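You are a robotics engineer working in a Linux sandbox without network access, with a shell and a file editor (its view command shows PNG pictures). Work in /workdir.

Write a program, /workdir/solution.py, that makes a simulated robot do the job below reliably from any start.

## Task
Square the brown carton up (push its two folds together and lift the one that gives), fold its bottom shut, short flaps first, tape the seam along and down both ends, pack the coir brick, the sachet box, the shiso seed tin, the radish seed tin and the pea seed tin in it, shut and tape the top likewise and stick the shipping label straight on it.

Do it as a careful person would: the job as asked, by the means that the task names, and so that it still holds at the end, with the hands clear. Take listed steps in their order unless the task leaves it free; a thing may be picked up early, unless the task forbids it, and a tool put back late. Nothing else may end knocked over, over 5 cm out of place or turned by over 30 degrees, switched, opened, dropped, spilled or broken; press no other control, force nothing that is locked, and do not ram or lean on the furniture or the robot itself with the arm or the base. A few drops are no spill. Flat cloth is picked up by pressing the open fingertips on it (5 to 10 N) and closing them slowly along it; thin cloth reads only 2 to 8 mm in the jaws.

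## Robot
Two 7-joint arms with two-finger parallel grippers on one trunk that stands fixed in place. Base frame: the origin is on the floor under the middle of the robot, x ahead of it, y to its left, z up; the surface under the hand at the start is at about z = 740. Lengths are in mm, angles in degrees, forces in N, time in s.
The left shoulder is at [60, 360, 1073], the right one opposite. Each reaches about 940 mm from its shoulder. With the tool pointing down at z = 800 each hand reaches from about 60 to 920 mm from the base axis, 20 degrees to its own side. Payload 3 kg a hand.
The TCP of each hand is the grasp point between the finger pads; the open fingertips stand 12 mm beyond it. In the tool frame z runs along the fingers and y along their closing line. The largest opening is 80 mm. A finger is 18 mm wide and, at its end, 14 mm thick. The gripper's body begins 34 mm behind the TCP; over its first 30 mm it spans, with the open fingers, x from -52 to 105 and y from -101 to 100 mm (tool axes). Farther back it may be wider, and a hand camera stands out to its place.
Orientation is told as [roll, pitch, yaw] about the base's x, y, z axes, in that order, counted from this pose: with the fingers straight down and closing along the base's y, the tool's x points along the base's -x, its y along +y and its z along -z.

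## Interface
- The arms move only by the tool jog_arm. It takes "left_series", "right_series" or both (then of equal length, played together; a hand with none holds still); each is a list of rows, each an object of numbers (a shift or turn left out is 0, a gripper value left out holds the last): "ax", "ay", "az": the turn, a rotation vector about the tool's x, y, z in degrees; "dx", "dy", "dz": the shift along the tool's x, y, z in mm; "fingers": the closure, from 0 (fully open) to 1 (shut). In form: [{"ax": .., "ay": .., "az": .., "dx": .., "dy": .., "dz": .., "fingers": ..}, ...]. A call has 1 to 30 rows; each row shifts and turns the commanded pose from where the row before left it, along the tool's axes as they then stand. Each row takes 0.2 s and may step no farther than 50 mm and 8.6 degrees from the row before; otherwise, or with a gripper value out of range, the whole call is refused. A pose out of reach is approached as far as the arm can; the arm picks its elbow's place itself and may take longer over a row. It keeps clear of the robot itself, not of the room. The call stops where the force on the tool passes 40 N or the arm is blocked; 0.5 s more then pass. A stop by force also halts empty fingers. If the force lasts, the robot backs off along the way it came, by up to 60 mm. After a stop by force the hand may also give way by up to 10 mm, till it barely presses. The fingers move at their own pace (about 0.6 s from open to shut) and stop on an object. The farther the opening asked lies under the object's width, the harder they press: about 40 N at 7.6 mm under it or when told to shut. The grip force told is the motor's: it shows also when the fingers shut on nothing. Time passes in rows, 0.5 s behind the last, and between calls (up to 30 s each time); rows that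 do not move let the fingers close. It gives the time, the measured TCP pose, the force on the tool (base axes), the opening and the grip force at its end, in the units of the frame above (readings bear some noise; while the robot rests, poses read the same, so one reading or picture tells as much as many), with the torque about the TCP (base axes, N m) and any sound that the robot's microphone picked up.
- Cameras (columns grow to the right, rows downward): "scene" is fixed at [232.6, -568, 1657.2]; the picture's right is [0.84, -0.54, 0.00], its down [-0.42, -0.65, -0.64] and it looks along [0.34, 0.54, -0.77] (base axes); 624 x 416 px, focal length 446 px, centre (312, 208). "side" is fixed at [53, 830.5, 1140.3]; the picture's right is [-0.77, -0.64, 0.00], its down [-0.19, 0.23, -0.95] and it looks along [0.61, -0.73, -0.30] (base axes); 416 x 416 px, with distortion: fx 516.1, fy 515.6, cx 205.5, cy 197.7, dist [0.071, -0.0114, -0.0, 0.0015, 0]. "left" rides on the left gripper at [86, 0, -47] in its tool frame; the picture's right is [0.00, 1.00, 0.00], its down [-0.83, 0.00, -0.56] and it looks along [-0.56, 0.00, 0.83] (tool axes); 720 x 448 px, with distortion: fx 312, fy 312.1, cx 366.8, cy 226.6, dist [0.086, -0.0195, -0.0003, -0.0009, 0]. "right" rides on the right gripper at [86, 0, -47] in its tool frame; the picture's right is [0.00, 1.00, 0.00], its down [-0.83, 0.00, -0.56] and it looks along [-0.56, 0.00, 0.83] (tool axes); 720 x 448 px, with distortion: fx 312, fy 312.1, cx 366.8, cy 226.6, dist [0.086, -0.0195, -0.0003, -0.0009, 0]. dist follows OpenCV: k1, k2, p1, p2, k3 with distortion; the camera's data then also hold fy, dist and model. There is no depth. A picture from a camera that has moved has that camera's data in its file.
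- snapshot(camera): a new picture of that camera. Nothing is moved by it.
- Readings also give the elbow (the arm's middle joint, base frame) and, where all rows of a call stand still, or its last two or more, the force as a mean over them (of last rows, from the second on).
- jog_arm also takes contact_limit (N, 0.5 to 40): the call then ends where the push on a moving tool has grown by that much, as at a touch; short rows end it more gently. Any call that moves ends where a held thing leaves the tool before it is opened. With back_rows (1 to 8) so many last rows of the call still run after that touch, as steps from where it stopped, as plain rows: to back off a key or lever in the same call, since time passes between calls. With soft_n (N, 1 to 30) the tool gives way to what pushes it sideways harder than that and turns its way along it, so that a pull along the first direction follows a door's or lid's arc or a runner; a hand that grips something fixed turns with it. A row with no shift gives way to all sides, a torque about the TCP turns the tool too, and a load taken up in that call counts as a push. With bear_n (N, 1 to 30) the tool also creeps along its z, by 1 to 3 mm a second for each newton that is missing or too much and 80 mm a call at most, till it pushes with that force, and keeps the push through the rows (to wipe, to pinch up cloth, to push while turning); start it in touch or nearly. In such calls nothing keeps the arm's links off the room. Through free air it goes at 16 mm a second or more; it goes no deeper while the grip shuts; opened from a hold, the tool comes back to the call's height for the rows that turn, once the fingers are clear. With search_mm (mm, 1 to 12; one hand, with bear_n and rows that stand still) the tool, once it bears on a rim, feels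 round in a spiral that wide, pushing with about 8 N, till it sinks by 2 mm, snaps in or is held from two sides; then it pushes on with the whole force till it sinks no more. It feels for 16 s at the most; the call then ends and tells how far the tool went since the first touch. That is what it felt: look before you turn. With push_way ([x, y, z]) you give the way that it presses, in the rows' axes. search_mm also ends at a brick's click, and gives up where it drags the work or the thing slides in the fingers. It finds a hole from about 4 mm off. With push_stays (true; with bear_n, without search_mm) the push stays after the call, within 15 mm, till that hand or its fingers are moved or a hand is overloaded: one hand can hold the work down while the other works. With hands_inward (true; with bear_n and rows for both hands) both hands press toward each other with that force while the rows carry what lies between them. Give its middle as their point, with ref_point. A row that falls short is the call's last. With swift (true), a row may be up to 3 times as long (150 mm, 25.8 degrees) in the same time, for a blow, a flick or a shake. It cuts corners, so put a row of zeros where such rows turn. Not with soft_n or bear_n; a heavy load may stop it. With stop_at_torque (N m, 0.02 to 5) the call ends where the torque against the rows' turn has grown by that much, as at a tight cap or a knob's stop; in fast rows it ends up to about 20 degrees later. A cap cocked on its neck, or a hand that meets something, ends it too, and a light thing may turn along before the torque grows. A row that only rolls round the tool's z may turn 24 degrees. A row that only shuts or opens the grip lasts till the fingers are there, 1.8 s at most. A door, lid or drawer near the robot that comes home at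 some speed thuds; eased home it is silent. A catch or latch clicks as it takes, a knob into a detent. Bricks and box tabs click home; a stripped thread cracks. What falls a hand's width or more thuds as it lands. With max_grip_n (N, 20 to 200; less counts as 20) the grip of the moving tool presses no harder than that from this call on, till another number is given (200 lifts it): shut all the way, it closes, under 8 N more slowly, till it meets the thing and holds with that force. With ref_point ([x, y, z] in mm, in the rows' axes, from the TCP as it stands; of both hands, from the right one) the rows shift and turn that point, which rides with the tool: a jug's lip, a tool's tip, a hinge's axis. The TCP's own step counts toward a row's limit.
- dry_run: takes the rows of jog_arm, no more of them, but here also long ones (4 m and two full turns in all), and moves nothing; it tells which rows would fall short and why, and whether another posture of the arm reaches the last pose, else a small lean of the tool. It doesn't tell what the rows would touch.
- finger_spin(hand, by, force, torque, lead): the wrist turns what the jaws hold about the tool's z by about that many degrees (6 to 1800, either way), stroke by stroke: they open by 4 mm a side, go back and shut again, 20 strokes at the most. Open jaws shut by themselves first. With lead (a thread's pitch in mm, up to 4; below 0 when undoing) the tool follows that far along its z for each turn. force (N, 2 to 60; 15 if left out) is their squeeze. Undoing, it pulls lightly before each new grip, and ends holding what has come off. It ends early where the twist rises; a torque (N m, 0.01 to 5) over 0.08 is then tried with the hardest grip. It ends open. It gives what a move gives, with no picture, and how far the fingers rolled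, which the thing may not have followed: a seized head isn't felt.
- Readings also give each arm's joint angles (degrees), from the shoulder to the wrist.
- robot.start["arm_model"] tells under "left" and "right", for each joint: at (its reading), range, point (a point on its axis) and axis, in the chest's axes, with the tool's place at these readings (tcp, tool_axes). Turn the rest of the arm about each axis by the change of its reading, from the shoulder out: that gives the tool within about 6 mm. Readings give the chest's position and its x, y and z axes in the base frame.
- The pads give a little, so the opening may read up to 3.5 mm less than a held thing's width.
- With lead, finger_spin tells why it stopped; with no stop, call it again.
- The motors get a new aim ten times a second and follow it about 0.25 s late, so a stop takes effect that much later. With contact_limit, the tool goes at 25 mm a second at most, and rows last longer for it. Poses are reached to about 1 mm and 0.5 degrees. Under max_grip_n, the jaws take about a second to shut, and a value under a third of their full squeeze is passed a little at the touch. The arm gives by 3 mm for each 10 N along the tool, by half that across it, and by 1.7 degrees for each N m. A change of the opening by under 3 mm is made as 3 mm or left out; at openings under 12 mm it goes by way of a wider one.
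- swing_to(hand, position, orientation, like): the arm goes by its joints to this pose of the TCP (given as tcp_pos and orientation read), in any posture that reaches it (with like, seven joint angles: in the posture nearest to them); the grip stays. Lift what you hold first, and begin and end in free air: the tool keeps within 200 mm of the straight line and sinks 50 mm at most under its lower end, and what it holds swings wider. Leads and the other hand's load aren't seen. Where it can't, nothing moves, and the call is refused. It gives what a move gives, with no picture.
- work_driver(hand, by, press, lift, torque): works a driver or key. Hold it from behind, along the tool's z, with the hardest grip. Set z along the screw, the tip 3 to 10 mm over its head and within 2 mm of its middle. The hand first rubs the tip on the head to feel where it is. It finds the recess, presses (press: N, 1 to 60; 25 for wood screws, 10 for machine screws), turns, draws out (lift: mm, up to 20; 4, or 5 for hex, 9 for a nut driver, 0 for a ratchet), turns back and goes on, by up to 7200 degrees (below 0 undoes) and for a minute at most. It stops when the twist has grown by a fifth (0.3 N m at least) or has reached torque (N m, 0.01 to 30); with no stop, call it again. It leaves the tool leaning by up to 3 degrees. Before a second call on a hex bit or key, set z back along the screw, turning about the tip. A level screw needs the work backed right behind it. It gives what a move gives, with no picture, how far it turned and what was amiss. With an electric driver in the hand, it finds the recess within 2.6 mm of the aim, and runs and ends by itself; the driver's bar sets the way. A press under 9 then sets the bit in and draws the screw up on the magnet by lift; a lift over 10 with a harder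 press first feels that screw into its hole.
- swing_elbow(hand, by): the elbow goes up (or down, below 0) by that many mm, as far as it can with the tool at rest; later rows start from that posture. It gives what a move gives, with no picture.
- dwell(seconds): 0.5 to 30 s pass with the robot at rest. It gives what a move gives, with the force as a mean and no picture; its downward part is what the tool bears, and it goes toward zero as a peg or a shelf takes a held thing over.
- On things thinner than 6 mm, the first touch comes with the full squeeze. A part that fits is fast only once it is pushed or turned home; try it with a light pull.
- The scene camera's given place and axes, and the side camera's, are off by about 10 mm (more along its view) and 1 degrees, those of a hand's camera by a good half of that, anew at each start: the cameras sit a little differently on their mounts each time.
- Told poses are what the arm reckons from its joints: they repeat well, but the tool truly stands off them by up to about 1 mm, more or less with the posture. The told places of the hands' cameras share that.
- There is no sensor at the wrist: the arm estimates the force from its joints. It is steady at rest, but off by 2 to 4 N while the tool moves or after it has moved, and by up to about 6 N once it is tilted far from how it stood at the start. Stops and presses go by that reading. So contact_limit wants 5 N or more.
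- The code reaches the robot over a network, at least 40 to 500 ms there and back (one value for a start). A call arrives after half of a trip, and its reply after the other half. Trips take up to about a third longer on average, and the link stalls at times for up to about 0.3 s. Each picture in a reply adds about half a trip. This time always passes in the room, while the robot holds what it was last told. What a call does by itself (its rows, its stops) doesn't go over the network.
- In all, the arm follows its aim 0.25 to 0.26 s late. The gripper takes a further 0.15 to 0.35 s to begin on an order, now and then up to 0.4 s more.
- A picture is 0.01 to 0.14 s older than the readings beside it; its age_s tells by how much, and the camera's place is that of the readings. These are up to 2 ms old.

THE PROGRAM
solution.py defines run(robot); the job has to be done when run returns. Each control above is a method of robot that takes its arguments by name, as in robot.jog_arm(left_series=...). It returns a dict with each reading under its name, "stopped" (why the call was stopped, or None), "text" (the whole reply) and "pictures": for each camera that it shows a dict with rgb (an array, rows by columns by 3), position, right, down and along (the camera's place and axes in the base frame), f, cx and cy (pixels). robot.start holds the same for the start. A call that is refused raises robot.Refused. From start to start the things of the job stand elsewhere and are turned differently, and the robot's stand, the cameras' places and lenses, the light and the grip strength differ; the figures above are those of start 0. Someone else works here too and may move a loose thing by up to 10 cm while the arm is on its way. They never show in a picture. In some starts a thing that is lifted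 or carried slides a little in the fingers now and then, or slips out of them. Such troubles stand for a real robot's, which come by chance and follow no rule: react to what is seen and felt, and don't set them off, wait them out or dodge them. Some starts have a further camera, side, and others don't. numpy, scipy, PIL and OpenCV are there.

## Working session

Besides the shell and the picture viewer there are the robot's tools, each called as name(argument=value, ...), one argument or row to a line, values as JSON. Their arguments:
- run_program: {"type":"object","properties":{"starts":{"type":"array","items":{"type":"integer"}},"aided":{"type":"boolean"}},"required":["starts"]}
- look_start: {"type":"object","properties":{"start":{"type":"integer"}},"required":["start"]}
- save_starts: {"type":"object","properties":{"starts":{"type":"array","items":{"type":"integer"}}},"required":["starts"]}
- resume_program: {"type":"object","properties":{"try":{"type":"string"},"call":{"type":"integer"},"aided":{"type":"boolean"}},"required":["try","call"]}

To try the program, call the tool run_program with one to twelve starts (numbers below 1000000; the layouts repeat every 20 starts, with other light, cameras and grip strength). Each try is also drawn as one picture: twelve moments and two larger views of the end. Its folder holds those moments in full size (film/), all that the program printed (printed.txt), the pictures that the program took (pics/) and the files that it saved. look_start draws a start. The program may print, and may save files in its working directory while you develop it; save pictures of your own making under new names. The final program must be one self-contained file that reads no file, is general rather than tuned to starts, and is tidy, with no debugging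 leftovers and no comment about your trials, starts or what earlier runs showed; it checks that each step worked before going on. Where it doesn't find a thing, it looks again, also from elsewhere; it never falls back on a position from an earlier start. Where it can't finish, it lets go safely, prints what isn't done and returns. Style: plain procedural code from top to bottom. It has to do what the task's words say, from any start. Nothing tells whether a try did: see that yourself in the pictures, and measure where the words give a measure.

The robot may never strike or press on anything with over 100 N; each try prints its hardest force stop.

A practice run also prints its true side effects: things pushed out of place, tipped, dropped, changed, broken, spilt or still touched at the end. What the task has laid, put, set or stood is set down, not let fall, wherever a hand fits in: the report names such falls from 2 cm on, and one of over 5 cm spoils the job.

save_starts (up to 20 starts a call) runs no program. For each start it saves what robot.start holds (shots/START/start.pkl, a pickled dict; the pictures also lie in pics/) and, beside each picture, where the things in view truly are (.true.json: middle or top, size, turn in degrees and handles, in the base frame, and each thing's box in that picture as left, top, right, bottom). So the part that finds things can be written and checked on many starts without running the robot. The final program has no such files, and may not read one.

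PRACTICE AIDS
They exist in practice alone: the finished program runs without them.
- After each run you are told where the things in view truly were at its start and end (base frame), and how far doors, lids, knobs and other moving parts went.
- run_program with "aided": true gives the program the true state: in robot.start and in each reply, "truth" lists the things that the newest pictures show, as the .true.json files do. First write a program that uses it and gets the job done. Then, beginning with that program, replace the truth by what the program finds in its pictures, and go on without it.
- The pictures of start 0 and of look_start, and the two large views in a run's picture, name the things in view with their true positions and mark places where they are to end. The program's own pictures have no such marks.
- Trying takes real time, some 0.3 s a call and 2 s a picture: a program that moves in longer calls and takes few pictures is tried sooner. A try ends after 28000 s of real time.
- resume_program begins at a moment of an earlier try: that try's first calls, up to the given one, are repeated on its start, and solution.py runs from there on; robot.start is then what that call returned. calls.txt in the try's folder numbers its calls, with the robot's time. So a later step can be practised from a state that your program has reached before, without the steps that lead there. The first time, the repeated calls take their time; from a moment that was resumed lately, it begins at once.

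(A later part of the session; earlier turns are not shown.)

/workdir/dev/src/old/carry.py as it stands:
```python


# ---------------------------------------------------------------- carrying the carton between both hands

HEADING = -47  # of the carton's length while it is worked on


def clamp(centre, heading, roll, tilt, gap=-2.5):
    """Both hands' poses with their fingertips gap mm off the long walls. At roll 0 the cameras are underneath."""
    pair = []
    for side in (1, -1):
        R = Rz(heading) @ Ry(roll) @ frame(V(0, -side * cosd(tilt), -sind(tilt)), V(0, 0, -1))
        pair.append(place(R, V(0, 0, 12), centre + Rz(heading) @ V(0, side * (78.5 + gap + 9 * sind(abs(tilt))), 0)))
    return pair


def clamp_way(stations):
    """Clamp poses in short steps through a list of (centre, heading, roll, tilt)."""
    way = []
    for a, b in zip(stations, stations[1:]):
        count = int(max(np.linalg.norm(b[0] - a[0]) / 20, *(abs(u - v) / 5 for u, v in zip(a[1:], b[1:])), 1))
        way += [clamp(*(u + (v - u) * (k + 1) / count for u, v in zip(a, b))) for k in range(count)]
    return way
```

```bash
cd /workdir/runs; for r in 091_start5 094_start27 094_start30 094_start33 094_start34 095_start27 095_start30 095_start33 095_start34; do echo $r; grep "^eased\|^right off\|^tube\|^clamped\|^carried\|^down" $r/log.txt | head -6 | cut -c1-150 | sed 's/#[0-9]* t=[0-9]* //'; done
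```

```text
091_start5
eased c=[496.0, 160.0, 851.0] yaw -89.0 tilt 82 [71.9]  | FL[-4.2  3.2 16.1] FR[1.7 1.2 1.2]
right off c=[496.0, 159.0, 852.0] yaw -89.0 tilt 82 [98.3]  | FL[-4.4  3.4 17.9] FR[0.  2.  0.9]
tube c=[495.0, 176.0, 848.0] yaw -89.0 tilt 73 [107.1]  | FL[-0.5  0.3 -0.6] FR[0.3 0.9 0. ]
clamped c=[497.0, 176.0, 851.0] yaw -89.0 tilt 79 [100.9]  | FL[-1.7 14.8  5.4] FR[ -1.2 -17.4   8.4]
carried c=[495.0, 91.0, 872.0] yaw -180.0 tilt 90 [92.0]  | FL[-1.2  6.3 -1.5] FR[ 0.5 -1.9  1.3]
down c=[495.0, 91.0, 866.0] yaw -180.0 tilt 90 [92.1]  | FL[-2.   6.3  2.3] FR[ 1.3 -1.6  3.7]
094_start27
eased c=[485.0, 144.0, 851.0] yaw -91.0 tilt 82 [108.1]  | FL[-4.6  3.2 19.6] FR[0.2 0.  0.3]
right off c=[485.0, 143.0, 852.0] yaw -91.0 tilt 82 [82.1]  | FL[-5.2  3.6 22.2] FR[-1.5  1.6 -0.7]
tube c=[485.0, 160.0, 848.0] yaw -90.0 tilt 73 [73.2]  | FL[-1.1  0.7  0.3] FR[-1.3  2.1  0.2]
clamped c=[487.0, 161.0, 851.0] yaw -89.0 tilt 79 [78.8]  | FL[ 0.2 15.2  8.4] FR[ -1.  -21.3   9.9]
carried c=[482.0, 115.0, 874.0] yaw -180.0 tilt 90 [89.4]  | FL[-0.4  4.9  1.1] FR[-0.7 -4.2 -0.9]
down c=[481.0, 114.0, 866.0] yaw -180.0 tilt 90 [89.7]  | FL[-0.4  5.5  5.5] FR[-0.7 -4.1  2.9]
094_start30
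eased c=[631.0, 242.0, 851.0] yaw -90.0 tilt 82 [71.7]  | FL[-2.7  5.9 12.4] FR[-0.5 -0.5 -3. ]
right off c=[631.0, 241.0, 852.0] yaw -90.0 tilt 82 [98.1]  | FL[-3.4  5.6 13.3] FR[ 0.5  0.8 -2. ]
tube c=[631.0, 256.0, 849.0] yaw -90.0 tilt 74 [106.4]  | FL[-1.3  1.4  2.4] FR[1.  1.6 0.8]
clamped c=[632.0, 258.0, 852.0] yaw -89.0 tilt 83 [97.3]  | FL[-0.4 14.  12.4] FR[  0.6 -15.7   3.2]
carried c=[627.0, 195.0, 875.0] yaw -180.0 tilt 90 [90.4]  | FL[-1.8  7.8  5.4] FR[-1.3 -4.5 -4.3]
down c=[628.0, 194.0, 866.0] yaw -180.0 tilt 90 [90.2]  | FL[-1.3  8.   9.6] FR[-0.8 -5.5 -0.9]
094_start33
eased c=[501.0, 96.0, 851.0] yaw -90.0 tilt 82 [108.3]  | FL[-1.2  0.2 12.5] FR[ 0.7 -0.2 -0.7]
right off c=[501.0, 95.0, 852.0] yaw -90.0 tilt 82 [81.9]  | FL[-2.3  0.7 15.5] FR[-0.2 -0.6 -0.2]
tube c=[501.0, 110.0, 849.0] yaw -90.0 tilt 74 [73.9]  | FL[-0.9  0.7  0.2] FR[1.2 0.  0.1]
clamped c=[503.0, 111.0, 852.0] yaw -90.0 tilt 80 [80.2]  | FL[-4.2 14.   5.9] FR[ -2.4 -21.3   8.5]
carried c=[497.0, 57.0, 874.0] yaw -180.0 tilt 90 [89.5]  | FL[-2.5  9.3  0.7] FR[-1.6 -6.1 -2.3]
down c=[498.0, 57.0, 866.0] yaw -180.0 tilt 90 [89.4]  | FL[-3.1  8.   4.2] FR[ 0.7 -5.   4. ]
094_start34
eased c=[603.0, 107.0, 851.0] yaw -90.0 tilt 82 [72.0]  | FL[-1.1  2.9 11. ] FR[-0.3  1.3 -1.9]
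right off c=[603.0, 106.0, 852.0] yaw -90.0 tilt 82 [97.9]  | FL[-1.2  2.7 12.4] FR[-0.1  0.8 -4.2]
tube c=[603.0, 121.0, 849.0] yaw -90.0 tilt 74 [105.9]  | FL[ 0.3  0.5 -0.4] FR[ 0.9  0.8 -1. ]
clamped c=[605.0, 123.0, 852.0] yaw -90.0 tilt 81 [99.0]  | FL[ 0.8 15.2  5. ] FR[ -3.6 -19.8   4.6]
carried c=[597.0, 60.0, 871.0] yaw -180.0 tilt 90 [90.8]  | FL[ 0.1  7.2 -0.6] FR[ 0.  -6.  -4.7]
down c=[598.0, 60.0, 866.0] yaw -180.0 tilt 90 [91.1]  | FL[0.1 7.6 2.8] FR[-1.3 -6.2  0.1]
095_start27
eased c=[486.0, 144.0, 851.0] yaw -91.0 tilt 82 [108.7]  | FL[-4.5  3.7 22.9] FR[-1.4 -0.6  1.8]
right off c=[486.0, 143.0, 852.0] yaw -91.0 tilt 82 [82.1]  | FL[-5.1  3.9 25.4] FR[0.9 1.5 1.7]
tube c=[485.0, 161.0, 848.0] yaw -90.0 tilt 72 [72.4]  | FL[-0.5 -0.2 -0.7] FR[-0.6  1.4  0.5]
clamped c=[487.0, 161.0, 851.0] yaw -90.0 tilt 78 [78.5]  | FL[-1.5 17.2  8.7] FR[ -0.4 -23.1  12.4]
carried c=[483.0, 115.0, 872.0] yaw -180.0 tilt 90 [89.9]  | FL[0.6 6.3 0.4] FR[-0.4 -1.8 -0.8]
down c=[483.0, 115.0, 866.0] yaw -180.0 tilt 90 [89.9]  | FL[-0.3  6.   5.1] FR[ 0.7 -3.5  5.4]
095_start30
eased c=[600.0, 241.0, 851.0] yaw -89.0 tilt 82 [72.3]  | FL[-2.9  4.3 15. ] FR[ 0.1 -0.6  0.2]
right off c=[600.0, 240.0, 852.0] yaw -89.0 tilt 81 [98.6]  | FL[-3.2  5.  15.7] FR[-1.   1.9 -1.1]
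tube c=[600.0, 256.0, 848.0] yaw -89.0 tilt 73 [106.9]  | FL[0.5 0.8 0.6] FR[-0.3  0.1  0.2]
clamped c=[601.0, 257.0, 851.0] yaw -88.0 tilt 80 [100.2]  | FL[-1.2 16.3 12.2] FR[ -0.6 -19.2   5. ]
carried c=[595.0, 194.0, 873.0] yaw -180.0 tilt 90 [90.6]  | FL[1.7 6.3 4.4] FR[ 0.  -3.9 -3.9]
down c=[596.0, 194.0, 866.0] yaw -180.0 tilt 90 [91.0]  | FL[0.8 5.4 7.1] FR[ 1.1 -5.3 -0.8]
095_start33
eased c=[501.0, 95.0, 851.0] yaw -90.0 tilt 82 [108.1]  | FL[ 0.7  0.4 13.3] FR[-0.7 -2.8  0.7]
right off c=[501.0, 94.0, 852.0] yaw -90.0 tilt 82 [82.1]  | FL[ 0.5  0.5 15. ] FR[-0.2  0.2  0.3]
tube c=[501.0, 110.0, 848.0] yaw -90.0 tilt 73 [73.5]  | FL[-1.9 -0.9  1. ] FR[ 0.  -0.8  0.2]
clamped c=[503.0, 109.0, 851.0] yaw -90.0 tilt 78 [78.4]  | FL[-3.2 19.1 10.9] FR[ -2.8 -23.1   7.5]
095_start34
eased c=[572.0, 105.0, 851.0] yaw -89.0 tilt 82 [71.5]  | FL[-3.6  3.4 15.3] FR[-0.8  1.1 -3.2]
right off c=[572.0, 104.0, 852.0] yaw -89.0 tilt 82 [97.9]  | FL[-3.6  3.2 16.2] FR[-0.2  1.3 -3.5]
tube c=[572.0, 123.0, 848.0] yaw -89.0 tilt 72 [108.1]  | FL[ 0.9  0.8 -0.2] FR[-0.4 -0.9 -1.7]
clamped c=[574.0, 122.0, 851.0] yaw -89.0 tilt 78 [102.3]  | FL[-1.9 17.1  5.2] FR[ -2.5 -22.2   0.3]
carried c=[568.0, 60.0, 872.0] yaw -180.0 tilt 90 [92.3]  | FL[ 0.1  6.5 -1.1] FR[-1.  -6.2 -6. ]
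down c=[569.0, 60.0, 866.0] yaw -180.0 tilt 90 [92.2]  | FL[-1.3  6.9  4.2] FR[-0.9 -4.8 -1.2]
```

```bash
cd /workdir/dev/src; wc -l *.py; cat core.py arm.py
```

```text
   62 aid.py
  180 arm.py
   91 carry.py
  185 core.py
   68 dbg.py
   11 end.py
   55 flaps.py
   25 job.py
   59 label.py
   40 pack.py
   60 square.py
   18 t10.py
   14 t9.py
  117 tape.py
  985 total
"""Makes up a flat carton, tapes its bottom, packs five goods in it, tapes its top and labels it."""
import cv2
import numpy as np
from scipy.optimize import least_squares
from scipy.spatial.transform import Rotation as Rot

TABLE = 740.0
SHELF_HEIGHT = 1378.0  # of the lamp under the shelf that overhangs the back of the table
HANDS = ('left', 'right')
SIDE = {'left': 1, 'right': -1}
OTHER = {'left': 'right', 'right': 'left'}
DOWN = np.diag([-1.0, 1.0, -1.0])  # tool axes with the fingers straight down

S = {}  # the robot, its latest reply, the commanded poses and what has been found


class Trouble(Exception):
    """A step did not work out."""


# ---------------------------------------------------------------- geometry

def V(*a):
    return np.array(a, float)


def unit(v):
    return np.array(v, float) / np.linalg.norm(v)


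def sind(a):
    return np.sin(np.radians(a))


def cosd(a):
    return np.cos(np.radians(a))


def Rx(a):
    return Rot.from_euler('x', a, degrees=True).as_matrix()


def Ry(a):
    return Rot.from_euler('y', a, degrees=True).as_matrix()


def Rz(a):
    return Rot.from_euler('z', a, degrees=True).as_matrix()


def nearest(angle, to, period):
    """The same angle, give or take whole periods, as near as can be to another."""
    return angle - period * np.round((angle - to) / period)


def frame(z, x):
    """Axes with this z and with their x as near as can be to that one."""
    z = unit(z)
    x = unit(x - z * np.dot(x, z))
    return np.column_stack([x, np.cross(z, x), z])


def place(R, on_tool, at):
    """The pose with tool axes R that puts a point of the tool at a place."""
    return at - R @ on_tool, R


def within(base, pose):
    """A pose given in the axes of another one, told in the base frame."""
    return base[0] + base[1] @ pose[0], base[1] @ pose[1]


def flat(at, heading):
    return np.array(at, float), Rz(heading)


def heading_of(pose):
    return np.degrees(np.arctan2(pose[1][1, 0], pose[1][0, 0]))


def shifted(pose, by):
    return pose[0] + by, pose[1]


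def turn_between(a, b):
    return Rot.from_matrix(a[1].T @ b[1]).as_rotvec()


def between(a, b, t):
    return a[0] + (b[0] - a[0]) * t, a[1] @ Rot.from_rotvec(turn_between(a, b) * t).as_matrix()


def fractions(a, b, mm, deg):
    """Even steps from pose a to pose b, none longer than mm or deg."""
    n = max(np.linalg.norm(b[0] - a[0]) / mm, np.degrees(np.linalg.norm(turn_between(a, b))) / deg, 1)
    return np.arange(1, np.ceil(n) + 1) / np.ceil(n)


# ---------------------------------------------------------------- moving

def act(control, **arguments):
    S['reply'] = getattr(S['robot'], control)(**arguments)
    S['heard'] += S['reply']['text'] + '\n'
    return S['reply']


def pose_of(hand):
    turn = Rot.from_euler('xyz', S['reply'][hand + '_orientation'], degrees=True)
    return np.array(S['reply'][hand + '_tcp_pos'], float), turn.as_matrix() @ DOWN


def force(hand):
    return np.array(S['reply'][hand + '_force'], float)


def width(hand):
    return S['reply'][hand + '_gripper_width']


def joints(hand):
    return np.array(S['reply'][hand + '_joint angles'], float)


def take_poses_as_read():
    for hand in HANDS:
        S[hand] = pose_of(hand)


def row(a, b):
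    shift, turn = a[1].T @ (b[0] - a[0]), np.degrees(turn_between(a, b))
    return dict(zip(('dx', 'dy', 'dz', 'ax', 'ay', 'az'), map(float, [*shift, *turn])))


def move(ways, mm=40, deg=8, opening=None, **options):
    """Takes each hand in ways through its list of poses, all in step. Tells whether a touch ended the move."""
    poses = {hand: [S[hand]] for hand in ways}
    for aims in zip(*ways.values()):
        legs = {hand: (poses[hand][-1], aim) for hand, aim in zip(ways, aims)}
        steps = max((fractions(*leg, mm, deg) for leg in legs.values()), key=len)
        for hand, leg in legs.items():
            poses[hand] += [between(*leg, t) for t in steps]
    rows = {hand: [row(a, b) for a, b in zip(way, way[1:])] for hand, way in poses.items()}
    if opening is not None:
        for hand in rows:
            rows[hand][0]['fingers'] = 1 - opening / 80
    count = min(map(len, rows.values()))
    batch = int(np.ceil(count / np.ceil(count / 30)))
    for i in range(0, count, batch):
        reply = act('jog_arm', **{hand + '_series': rows[hand][i:i + batch] for hand in rows}, **options)
        if reply['stopped'] or 'out of reach' in reply['text']:
            for hand in ways:
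                S[hand] = pose_of(hand)
            if reply['stopped'] and 'contact_limit' in options:
                return True
            raise Trouble(reply['stopped'] or 'a hand fell short of its aim')
    for hand, way in poses.items():
        S[hand] = way[-1]
    return False


def go(hand, *poses, **options):
    return move({hand: poses}, **options)


def both(pairs, **options):
    """Takes the two hands through a list of (left, right) poses."""
    return move(dict(zip(HANDS, zip(*pairs))), **options)


def nudge(hand, by, **options):
    return go(hand, shifted(S[hand], by), **options)


def set_opening(hands, opening):
    act('jog_arm', **{hand + '_series': [{'fingers': 1 - opening / 80}] for hand in hands})


def settle():
    act('jog_arm', left_series=[{}] * 3, right_series=[{}] * 3)


def begin(robot):
    S.update(robot=robot, reply=robot.start, heard='', model=ARM_MODEL(robot), chest=V(*robot.start['chest position']),
             load={hand: [] for hand in HANDS})
    take_poses_as_read()


# ---------------------------------------------------------------- postures

GRIPPER = [V(0, 0, -240), V(0, 0, -150), V(0, 65, -70), V(0, -65, -70), V(60, 0, -65), V(0, 0, -35)]  # balls that cover a hand


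def chain(hand, q):
    """TCP places, tool axes, joint points and joint axes of an arm, for many sets of joint angles at once."""
    model, chest = S['model'][hand], S['chest']
    turn, offset = np.tile(np.eye(3), (len(q), 1, 1)), np.zeros((len(q), 3))
    points, axes = [], []
    for i in range(7):
        point, axis = model['point'][i] + chest, unit(model['axis'][i])
        points.append(turn @ point + offset)
        axes.append(turn @ axis)
        turn = turn @ Rot.from_rotvec(np.radians(q[:, i:i + 1] - model['at'][i]) * axis).as_matrix()
        offset = points[-1] - turn @ point
    return turn @ (model['tcp'] + chest) + offset, turn @ np.transpose(model['tool_axes']), np.stack(points, 1), np.stack(axes, 1)


def solve(hand, pose, q, rounds, bounded=False):
    """Moves the joint angles to a pose by least steps, as the arm does. Gives them and what each set misses by."""
    low, high = np.transpose(S['model'][hand]['range'])
    for _ in range(rounds):
        p, R, points, axes = chain(hand, q)
        miss = np.hstack([(pose[0] - p) / 300, Rot.from_matrix(pose[1] @ R.transpose(0, 2, 1)).as_rotvec()])
        J = np.concatenate([np.cross(axes, (p[:, None] - points) / 300), axes], 2)
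        step = J @ np.linalg.solve(J.transpose(0, 2, 1) @ J + 1e-3 * np.eye(6), miss[..., None])
        q = q + np.degrees(np.clip(step[..., 0], -0.4, 0.4))
        if bounded:
            q = np.clip(q, low, high)
    return q, np.linalg.norm(miss, axis=1) * 300


def limbs(hand, q):
    """Centres of balls, about 60 mm in radius, that cover the arm (eight), the gripper and what it holds."""
    p, R, points, _ = chain(hand, q)
    shoulder, elbow, wrist = points[:, 1], points[:, 3], points[:, 4]
    upper = [shoulder + (elbow - shoulder) * t for t in (0.5, 1)]
    fore = [elbow + (wrist - elbow) * t for t in (0.25, 0.5, 0.75, 1)]
    tool = [p + R @ at for at in GRIPPER + S['load'][hand]]
    return np.stack(upper + fore + tool, 1)


def leeway(hand, q, other):
    """Degrees to each joint's limit, then half the mm to the mast, the other arm's column, the table, the shelf and the other hand."""
    low, high = np.transpose(S['model'][hand]['range'])
    balls = limbs(hand, q)
    x, y, z = balls.transpose(2, 0, 1)
    mast = np.hypot(x + 150, y) - 110
    column = np.sqrt((x - 60) ** 2 + (y + SIDE[hand] * 360) ** 2 + np.maximum(z - 1100, 0) ** 2) - 170
    table = np.minimum(z[:, :6].min(1) - 110, z[:, 6:8].min(1) - 85) - TABLE
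    shelf = np.hypot(np.maximum(S['shelf'] - x, 0), np.maximum(SHELF_HEIGHT - z, 0)) - 62
    apart = np.linalg.norm(balls[:, :6, None] - other[0] - GRIPPER @ other[1].T, axis=3).min((1, 2)) - 135
    return np.column_stack([np.minimum(q - low, high - q), np.column_stack([mast.min(1), column.min(1), table, shelf.min(1), apart]) / 2])


def postures(hand, poses, others, q=None):
    """Follows a list of poses from many postures, while the other hand follows another. Gives the joint angles along the way and each posture's least leeway."""
    if q is None:
        low, high = np.transpose(S['model'][hand]['range'])
        q = low + (high - low) * np.random.default_rng(0).uniform(0.1, 0.9, (200, 7))
        q, _ = solve(hand, poses[0], q, 30, bounded=True)
    way, least = [], np.full((len(q), 13), 999.0)
    legs = zip(poses, poses[1:], others, others[1:])
    for pose, other in [(poses[0], others[0])] + [(between(a, b, t), between(c, d, t)) for a, b, c, d in legs for t in fractions(a, b, 50, 10)]:
        before = q
        q, miss = solve(hand, pose, q, 4)
        way.append(q)
        least = np.minimum(least, np.column_stack([leeway(hand, q, other), np.where(miss < 3, 60 - abs(q - before).max(1), -99)]))
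    return np.stack(way, 1), least


def room(hand, q):
    """Half the mm that each posture keeps from the carton, the leaflet, the low things and the other arm."""
    other = OTHER[hand]
    balls = limbs(hand, q)
    x, y, z = balls.transpose(2, 0, 1)
    carton = np.hypot(np.maximum(np.hypot(x - S['centre'][0], y - S['centre'][1]) - 140, 0), np.maximum(z - 995, 0))
    leaflet = np.hypot(np.maximum(S['shelf'] + 150 - x, 0), np.maximum(z - 1005, 0))
    apart = np.linalg.norm(balls[:, :, None] - limbs(other, joints(other)[None])[0], axis=3).min((1, 2))
    return np.minimum.reduce([carton.min(1) - 50, leaflet.min(1) - 50, z.min(1) - 880, apart - 130]) / 2


def swing_leeway(hand, start, ends):
    """The least leeway on the way by the joints between one posture and each of many."""
    stages = [start + (ends - start) * t for t in np.linspace(0, 1, 17)[1:-1]]
    return np.min([np.minimum(room(hand, q), leeway(hand, q, S[OTHER[hand]])[:, 7:].min(1)) for q in stages], 0)


def swing(hand, q):
    """Takes an arm to a posture along the straight way of its joints, in short swings. Tells whether it got there."""
    start = joints(hand)
    count = int(np.ceil(abs(q - start).max() / 45))
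    for step in np.linspace(start, q, count + 1)[1:]:
        p, R = (part[0] for part in chain(hand, step[None])[:2])
        turn = Rot.from_matrix(R @ DOWN).as_euler('xyz', degrees=True)
        try:
            stopped = act('swing_to', hand=hand, position=p.tolist(), orientation=turn.tolist(), like=step.tolist())['stopped']
        except S['robot'].Refused as e:
            trace('   refused', step.round(), p.round(), str(e)[:100])
            continue
        trace('   swung', step.round(), '->', joints(hand).round(), p.round())
        S[hand] = pose_of(hand)
        if stopped:
            raise Trouble(stopped)
        if abs(joints(hand) - step).max() > 60:
            break
    return abs(joints(hand) - q).max() < 25


def swings_to(hand, q, seed):
    """The postures to pass on the way to posture q, in one swing or two, and the least leeway on that way."""
    now = joints(hand)
    single = swing_leeway(hand, now, q[None])[0]
    if single > 12 and not seed:
        return [q], single
    low, high = np.transpose(S['model'][hand]['range'])
    detours = np.random.default_rng(seed).normal(0, 22, (400, 7))
    halts = np.clip((now + q) / 2 + detours, low + 15, high - 15)
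    least = np.minimum(swing_leeway(hand, now, halts), swing_leeway(hand, q, halts))
    best = np.argmax(np.minimum(least, 15) - 0.05 * np.linalg.norm(detours, axis=1))
    return ([halts[best], q], least[best]) if seed or least[best] > single + 3 else ([q], single)


def aside(hand, pose):
    """The same pose, high up and on the hand's own side of the carton, where it may turn freely."""
    x, y, z = pose[0]
    return V(np.clip(x, 440, 620), S['centre'][1] + SIDE[hand] * max(SIDE[hand] * (y - S['centre'][1]), 250), max(z, 1030)), pose[1]


def withdraw(*hands):
    ways = {hand: [aside(hand, S[hand])] for hand in hands if np.linalg.norm(aside(hand, S[hand])[0] - S[hand][0]) > 30}
    if ways:
        move(ways)


def prepare(hand, poses, others):
    """Brings a hand to the side of the first of these poses, in a posture from which it can follow them all."""
    poses = [aside(hand, poses[0]), *poses, aside(hand, poses[-1])]
    others = [aside(OTHER[hand], others[0]), *others, aside(OTHER[hand], others[-1])]
    for attempt in range(4):
        now = joints(hand)
        direct = postures(hand, [S[hand]] + poses, others[:1] + others, now[None])[1]
        trace('ready', hand, 'direct %.0f/%s' % (direct.min(), LIMITS[direct.argmin()]))
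        direct = direct.min()
        if direct > 12:
            break
        way, least = postures(hand, poses, others)
        trace('   best %.0f/%s' % (least.min(1).max(), LIMITS[least[least.min(1).argmax()].argmin()]))
        first, along = way[:, 0], least.min(1)
        merit = np.minimum(along, 20) - 0.012 * abs(first - now).sum(1)
        plans = []
        for i in np.argsort(-merit):
            if along[i] > direct + 2 and len(plans) < 5 and all(abs(first[i] - plan[1][-1]).max() > 25 for plan in plans):
                halts, free = swings_to(hand, first[i], attempt)
                plans.append((min(merit[i], free + 5) - len(halts), halts, free))
        if not plans:
            break
        merit, halts, free = max(plans, key=lambda plan: plan[0])
        trace('   plan', round(merit), len(halts), round(free))
        if free > -10 and all(swing(hand, q) for q in halts):
            break
    go(hand, poses[0])


def ready(hand, poses):
    """Brings a hand through free air to the first of these poses, so that it can follow them all."""
    withdraw(hand)
    prepare(hand, poses, [S[OTHER[hand]]] * len(poses))
    go(hand, poses[0])


def ready_both(pairs):
    withdraw(*HANDS)
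    ways = dict(zip(HANDS, zip(*pairs)))
    for hand in HANDS:
        prepare(hand, ways[hand], ways[OTHER[hand]])
    both(pairs[:1])
```

```bash
cd /workdir/dev/src; cat square.py carry.py flaps.py
```

```text
# ---------------------------------------------------------------- squaring the carton

def on_folds(sheet, long_slope, short_slope, hinge_y, hinge_z, squeeze):
    """Both hands' poses with a finger's side on each fold, the two lower walls sloping up from the crease between them."""
    angle = long_slope + short_slope
    gap = 3 * sind(angle / 2) - 1 - squeeze
    overlap = np.interp(angle, [45, 90], [7, 16])
    left = V(0, hinge_y + 220 * cosd(long_slope) + gap, hinge_z + 220 * sind(long_slope))
    right = V(0, hinge_y - 150 * cosd(short_slope) - gap, hinge_z + 150 * sind(short_slope))
    leans = min(np.interp(angle, [20, 70], [0, 12]), 41 - short_slope), max(-3, long_slope - 41)
    return [within(sheet, place(Rx(lean) @ Rz(-90 * side) @ DOWN, V(-9, 0, 12 - overlap), fold))
            for lean, side, fold in zip(leans, (1, -1), (left, right))]


def opened_by(sheet, angle):
    long_slope = np.interp(angle, [2, 12, 25, 45, 135], [2, 11, 20, 30, 85])
    return on_folds(sheet, long_slope, angle - long_slope, np.interp(angle, [20, 60], [-110, 15]), np.interp(angle, [12, 25], [9, 16]),
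                    np.interp(angle, [6, 12, 20, 30, 45], [8, 6, 4, 3, 2]))


def on_sheet(sheet, up):
    return [within(sheet, place(Rx(5 * side) @ Rz(-90 * side) @ DOWN, V(0, 0, 12), V(0, 105 * side - 75, up))) for side in (1, -1)]


def lay_sheet_straight():
    """Slides the flat carton under the fingertips of both hands till it lies straight, with room for a hand beside the gun."""
    goal = flat(V(S['spot'][0], within(S['gun'], flat(ROLL, 0))[0][1] + 347, TABLE), 0)
    for attempt in range(4):
        sheet = find_sheet()
        if (abs(sheet[0] - goal[0]) < V(25, 4 + attempt, 1)).all() and abs(heading_of(sheet)) < 3:
            return sheet
        way = [on_sheet(between(sheet, goal, t), 7.5) for t in fractions(sheet, goal, 15, 3)]
        ready_both([on_sheet(sheet, 200), on_sheet(sheet, 7)] + way[::3]); peek('drag')
        both([on_sheet(sheet, 22)], opening=48)
        both([on_sheet(sheet, 7.5)], mm=2); watch('on sheet')
        both(way, mm=8); watch('dragged')
        both([on_sheet(goal, 30), on_sheet(goal, 200)], mm=25)
        S['centre'] = goal[0] + V(0, -75, -TABLE)
    raise Trouble('the flat carton does not stay where it is put')


def square_up():
    """Pushes the two folds together, lifts them and opens the carton past square, so that it stays a tube."""
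    sheet = lay_sheet_straight()
    opening = [opened_by(sheet, angle) for angle in [3, 4.5, 6, 8, 10, 12, 14.5, 17, 20, 23, 26] + list(range(30, 131, 5))]
    easing = [on_folds(sheet, 82, 48 - 26 * t, 15, 16 - 4 * t, 2) for t in np.linspace(0, 1, 7)[1:]]
    ready_both([on_folds(sheet, 0.5, 0.5, -110, 200, -8), on_folds(sheet, 0.5, 0.5, -110, 8.5, -7)] + opening[::5] + easing[1::2]); peek('sheet')
    both([on_folds(sheet, 0.5, 0.5, -110, up, -8) for up in (60, 22)], opening=48)
    both([on_folds(sheet, 0.5, 0.5, -110, 8.5, -7)], mm=2.5)
    both([on_folds(sheet, 0.5, 0.5, -110, 8.5, 8)], mm=3); fl('pushed')
    both(opening, mm=8); watch('opened')
    act('dwell', seconds=3)
    both(easing, mm=8); watch('eased')
    aside = sheet[1] @ V(0, 1, 0)
    both([(S['left'], shifted(S['right'], -25 * aside))], mm=2); watch('right off')
    both([(shifted(S['left'], 55 * aside), S['right'])], mm=5); watch('let go')
    both([(shifted(S['left'], 60 * aside + V(0, 0, 60)), shifted(S['right'], -100 * aside + V(0, 0, 230)))])
    S['centre'] = within(sheet, flat(V(0, -30, -TABLE), 0))[0]


# ---------------------------------------------------------------- moving the carton between both hands

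HALF_LENGTH, HALF_WIDTH = 113.75, 78.5  # outside
BOTTOM_UP, UPRIGHT = 918.75, 845.5  # the height of the face that is on top
WORKING = -50  # the carton's heading while it is folded, packed and taped: both hands reach all its sides


def clamp(centre, heading, roll, tilt, half):
    """Both hands' poses with their fingertips half mm to either side of a place. At roll 0 the cameras are underneath."""
    pair = []
    for side in (1, -1):
        R = Rz(heading) @ Ry(roll) @ frame(V(0, -side * cosd(tilt), -sind(tilt)), V(0, 0, -1))
        pair.append(place(R, V(0, 0, 12), centre + Rz(heading) @ V(0, side * (half + 9 * abs(sind(tilt))), 0)))
    return pair


def clamp_way(stations, tilt, half):
    """Clamp poses in short steps through a list of (centre, heading, roll)."""
    way = []
    for a, b in zip(stations, stations[1:]):
        count = int(max(np.linalg.norm(b[0] - a[0]) / 20, abs(b[1] - a[1]) / 5, abs(b[2] - a[2]) / 5, 1))
        way += [clamp(*(u + (v - u) * (k + 1) / count for u, v in zip(a, b)), tilt, half) for k in range(count)]
    return way


def carry(stations, tilt=0):
    """Takes the carton between the fingertips of both hands and carries it through a list of (grip centre, heading, roll)."""
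    first, last = stations[0], stations[-1]
    half = HALF_WIDTH - 2.5
    way = clamp_way(stations, tilt, half)
    before = [clamp(first[0] + V(0, 0, 120), *first[1:], tilt, half + 90), clamp(*first, tilt, half + 40)]
    after = [clamp(*last, tilt, half + 12), clamp(last[0] + V(0, 0, 70), *last[1:], tilt, half + 40), clamp(V(*last[0][:2], 1000), *last[1:], tilt, half + 90)]
    ready_both(before + way[::3] + after); peek('carry')
    both(before[1:], opening=64)
    both([clamp(*first, tilt, half)], mm=4)
    settle(); watch('clamped')
    both(way[:-1], mm=20, deg=5); watch('carried')
    both(way[-1:], mm=3); watch('down')
    both(after[:1], mm=5)
    both(after[1:])


def stand_bottom_up():
    """Tips the tube, whose bottom faces the robot, on to its top flaps at the work spot."""
    centre, heading = find_tube()
    grip, end = V(*centre[:2], 900), S['spot'] + V(46.5, 0, 0)
    carry([(grip, heading, 90), (grip + V(0, 0, 60), heading, 90), (end + V(-15, 0, 955), 0, 135),
           (end + V(0, 0, 900), 0, 180), (end + V(0, 0, 875), 0, 180), (end + V(0, 0, 865), 0, 180)])
    S['centre'], S['heading'], S['top'] = S['spot'], 0, BOTTOM_UP


def turn_over():
    """Turns the carton from its top flaps on to an end, and from there on to its taped bottom."""
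    box = set_carton(0)
    grip, heading, spot = within(box, flat(V(-46, 0, 892), 0))[0], heading_of(box), S['spot']
    carry([(grip, heading, 0), (grip + V(0, 0, 70), heading, 10), (spot + V(-15, 10, 980), 0, 45), (spot + V(10, 20, 945), 0, 80),
           (spot + V(15, 20, 912), 0, 90), (spot + V(15, 20, 900), 0, 90)]); mark('on end'); carton_pictures('end')
    carry([(spot + V(-46, 20, 900), 0, 90), (spot + V(-40, 20, 935), 0, 100), (spot + V(0, 10, 935), 0, 135), (spot + V(35, 0, 880), 0, 165),
           (spot + V(46, 0, 850), 0, 176), (spot + V(46, 0, 837), 0, 180), (spot + V(46, 0, 825), 0, 180)], -12)
    S['centre'], S['heading'], S['top'] = spot, 0, UPRIGHT


def swivel(box, heading, by_ends=False):
    """Slides the carton round between the sides of both hands' fingers, by its long walls or by its ends."""
    half, extra = (HALF_LENGTH, 90) if by_ends else (HALF_WIDTH, 0)
    tilt, depth = (55, 14) if S['flaps up'] else (78, 28)
    height, end = V(0, 0, S['top'] - depth), S['spot']
    first, last = (box[0] + height, heading_of(box) - extra, 0), (end + height, heading + extra, 0)
    way = clamp_way([first, last], tilt, half - 2)
    before = [clamp(first[0] + V(0, 0, 110), *first[1:], tilt - 8, half + 40), clamp(*first, tilt, half + 15)]
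    after = [clamp(*last, tilt, half + 15), clamp(last[0] + V(0, 0, 110), *last[1:], tilt - 8, half + 40)]
    ready_both(before + way[::3] + after); peek('swivel')
    both(before[1:], opening=56 if by_ends else 80, mm=20)
    both([clamp(*first, tilt, half - 2)], mm=4); watch('caged')
    both(way, mm=15, deg=5); watch('turned')
    both(after[:1], mm=5)
    both(after[1:])
    S['centre'], S['heading'] = end, heading


def set_carton(heading):
    """Slides the carton to the work spot, with this heading. Gives where it then stands."""
    for attempt in range(4):
        box = find_carton()
        slack = 1 + attempt / 2
        if np.linalg.norm(box[0] - S['spot']) < 10 * slack and abs(heading_of(box) - heading) < 3 * slack:
            return box
        swivel(box, heading)
    raise Trouble('the carton does not stay where it is put')


# ---------------------------------------------------------------- flaps

def on_flaps(box, short, angle, reach, lean, face=1, off=(0, 0)):
    """Both hands' poses with a fingertip on each long or short flap, reach mm from its hinge, or off that outward and upward.

    The angle is 0 for a flap that stands straight up and 90 for a shut one. The fingers are on the flaps' outer faces, or
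    with face -1 on their inner ones. The hands lean outward, and their cameras face outward."""
    pair, up = [], V(0, 0, 1)
    for side in (1, -1):
        out = side * (V(-1, 0, 0) if short else V(0, 1, 0))
        hinge = (112 * out + (S['top'] - 5.75) * up if short else 77 * out + (S['top'] - 1.75) * up) + off[0] * out + off[1] * up
        R = frame(-out * sind(lean) - up * cosd(lean), out)
        along, normal = up * cosd(angle) - out * sind(angle), face * (out * cosd(angle) + up * sind(angle))
        if face == 1 and angle < -lean:
            at, R = place(R, V(-10.75, 0, reach - 63), hinge + 75 * along)
        else:
            at, R = place(R, V(0, 0, 12), hinge + reach * along + (1.75 + 9 * abs(R[:, 0] @ normal)) * normal)
        pair.append(within(box, (at, R)))
    return pair


def work_flaps(before, stroke, after):
    ready_both(before + stroke[::3] + after); peek('flaps')
    both(before[1:], opening=0, mm=15)
    both(stroke, mm=8); watch('pushed')
    act('dwell', seconds=3)
    both(after, mm=15)


def splay_flaps(short, to):
    """Bends two flaps outward from inside. They spring back by two fifths of the way."""
    box = find_carton()
    work_flaps([on_flaps(box, short, 0, reach, 12, -1, (-8, 0)) for reach in (105, 60)],
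               [on_flaps(box, short, angle, 60, np.interp(angle, [-40, 0], [0, 12]), -1) for angle in np.arange(0, to - 1, -7.5)],
               [on_flaps(box, short, to * share, 60, 0, -1) for share in (0.85, 0.7, 0.5)] + [on_flaps(box, short, -60, 60, 0, -1, (10, 80))])


def raise_flaps(short, start, to):
    """Bends two splayed flaps up and inward."""
    box = find_carton()
    stroke = [on_flaps(box, short, angle, np.interp(angle, [-75, -30, 30, 90], [50, 60, 60, 42]), np.interp(angle, [-50, 60], [0, 0 if short else 30]), 1)
              for angle in np.arange(to, start, -7.5)[::-1]]
    work_flaps([on_flaps(box, short, start, 50, 0, 1, off) for off in ((20, 70), (14, 0))], stroke,
               [on_flaps(box, short, to * share, 55, 0 if short else 25, 1) for share in (0.75, 0.4)]
               + [on_flaps(box, short, to * 0.3, 60, 0 if short else 20, 1, (25, 90))])


def fold_short_flaps(start):
    """Folds the short flaps far into the carton, so that they spring back no farther than level."""
    box = find_carton()
    stroke = [on_flaps(box, True, angle, np.interp(angle, [30, 90, 150], [60, 44, 35]), 14) for angle in np.arange(155, start - 1, -7.75)[::-1]]
    work_flaps([on_flaps(box, True, start, 60, 14, 1, off) for off in ((12, 50), (12, 0))], stroke,
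               stroke[-2:-12:-3] + [on_flaps(box, True, 70, 50, 14, 1, (10, 90))])
```

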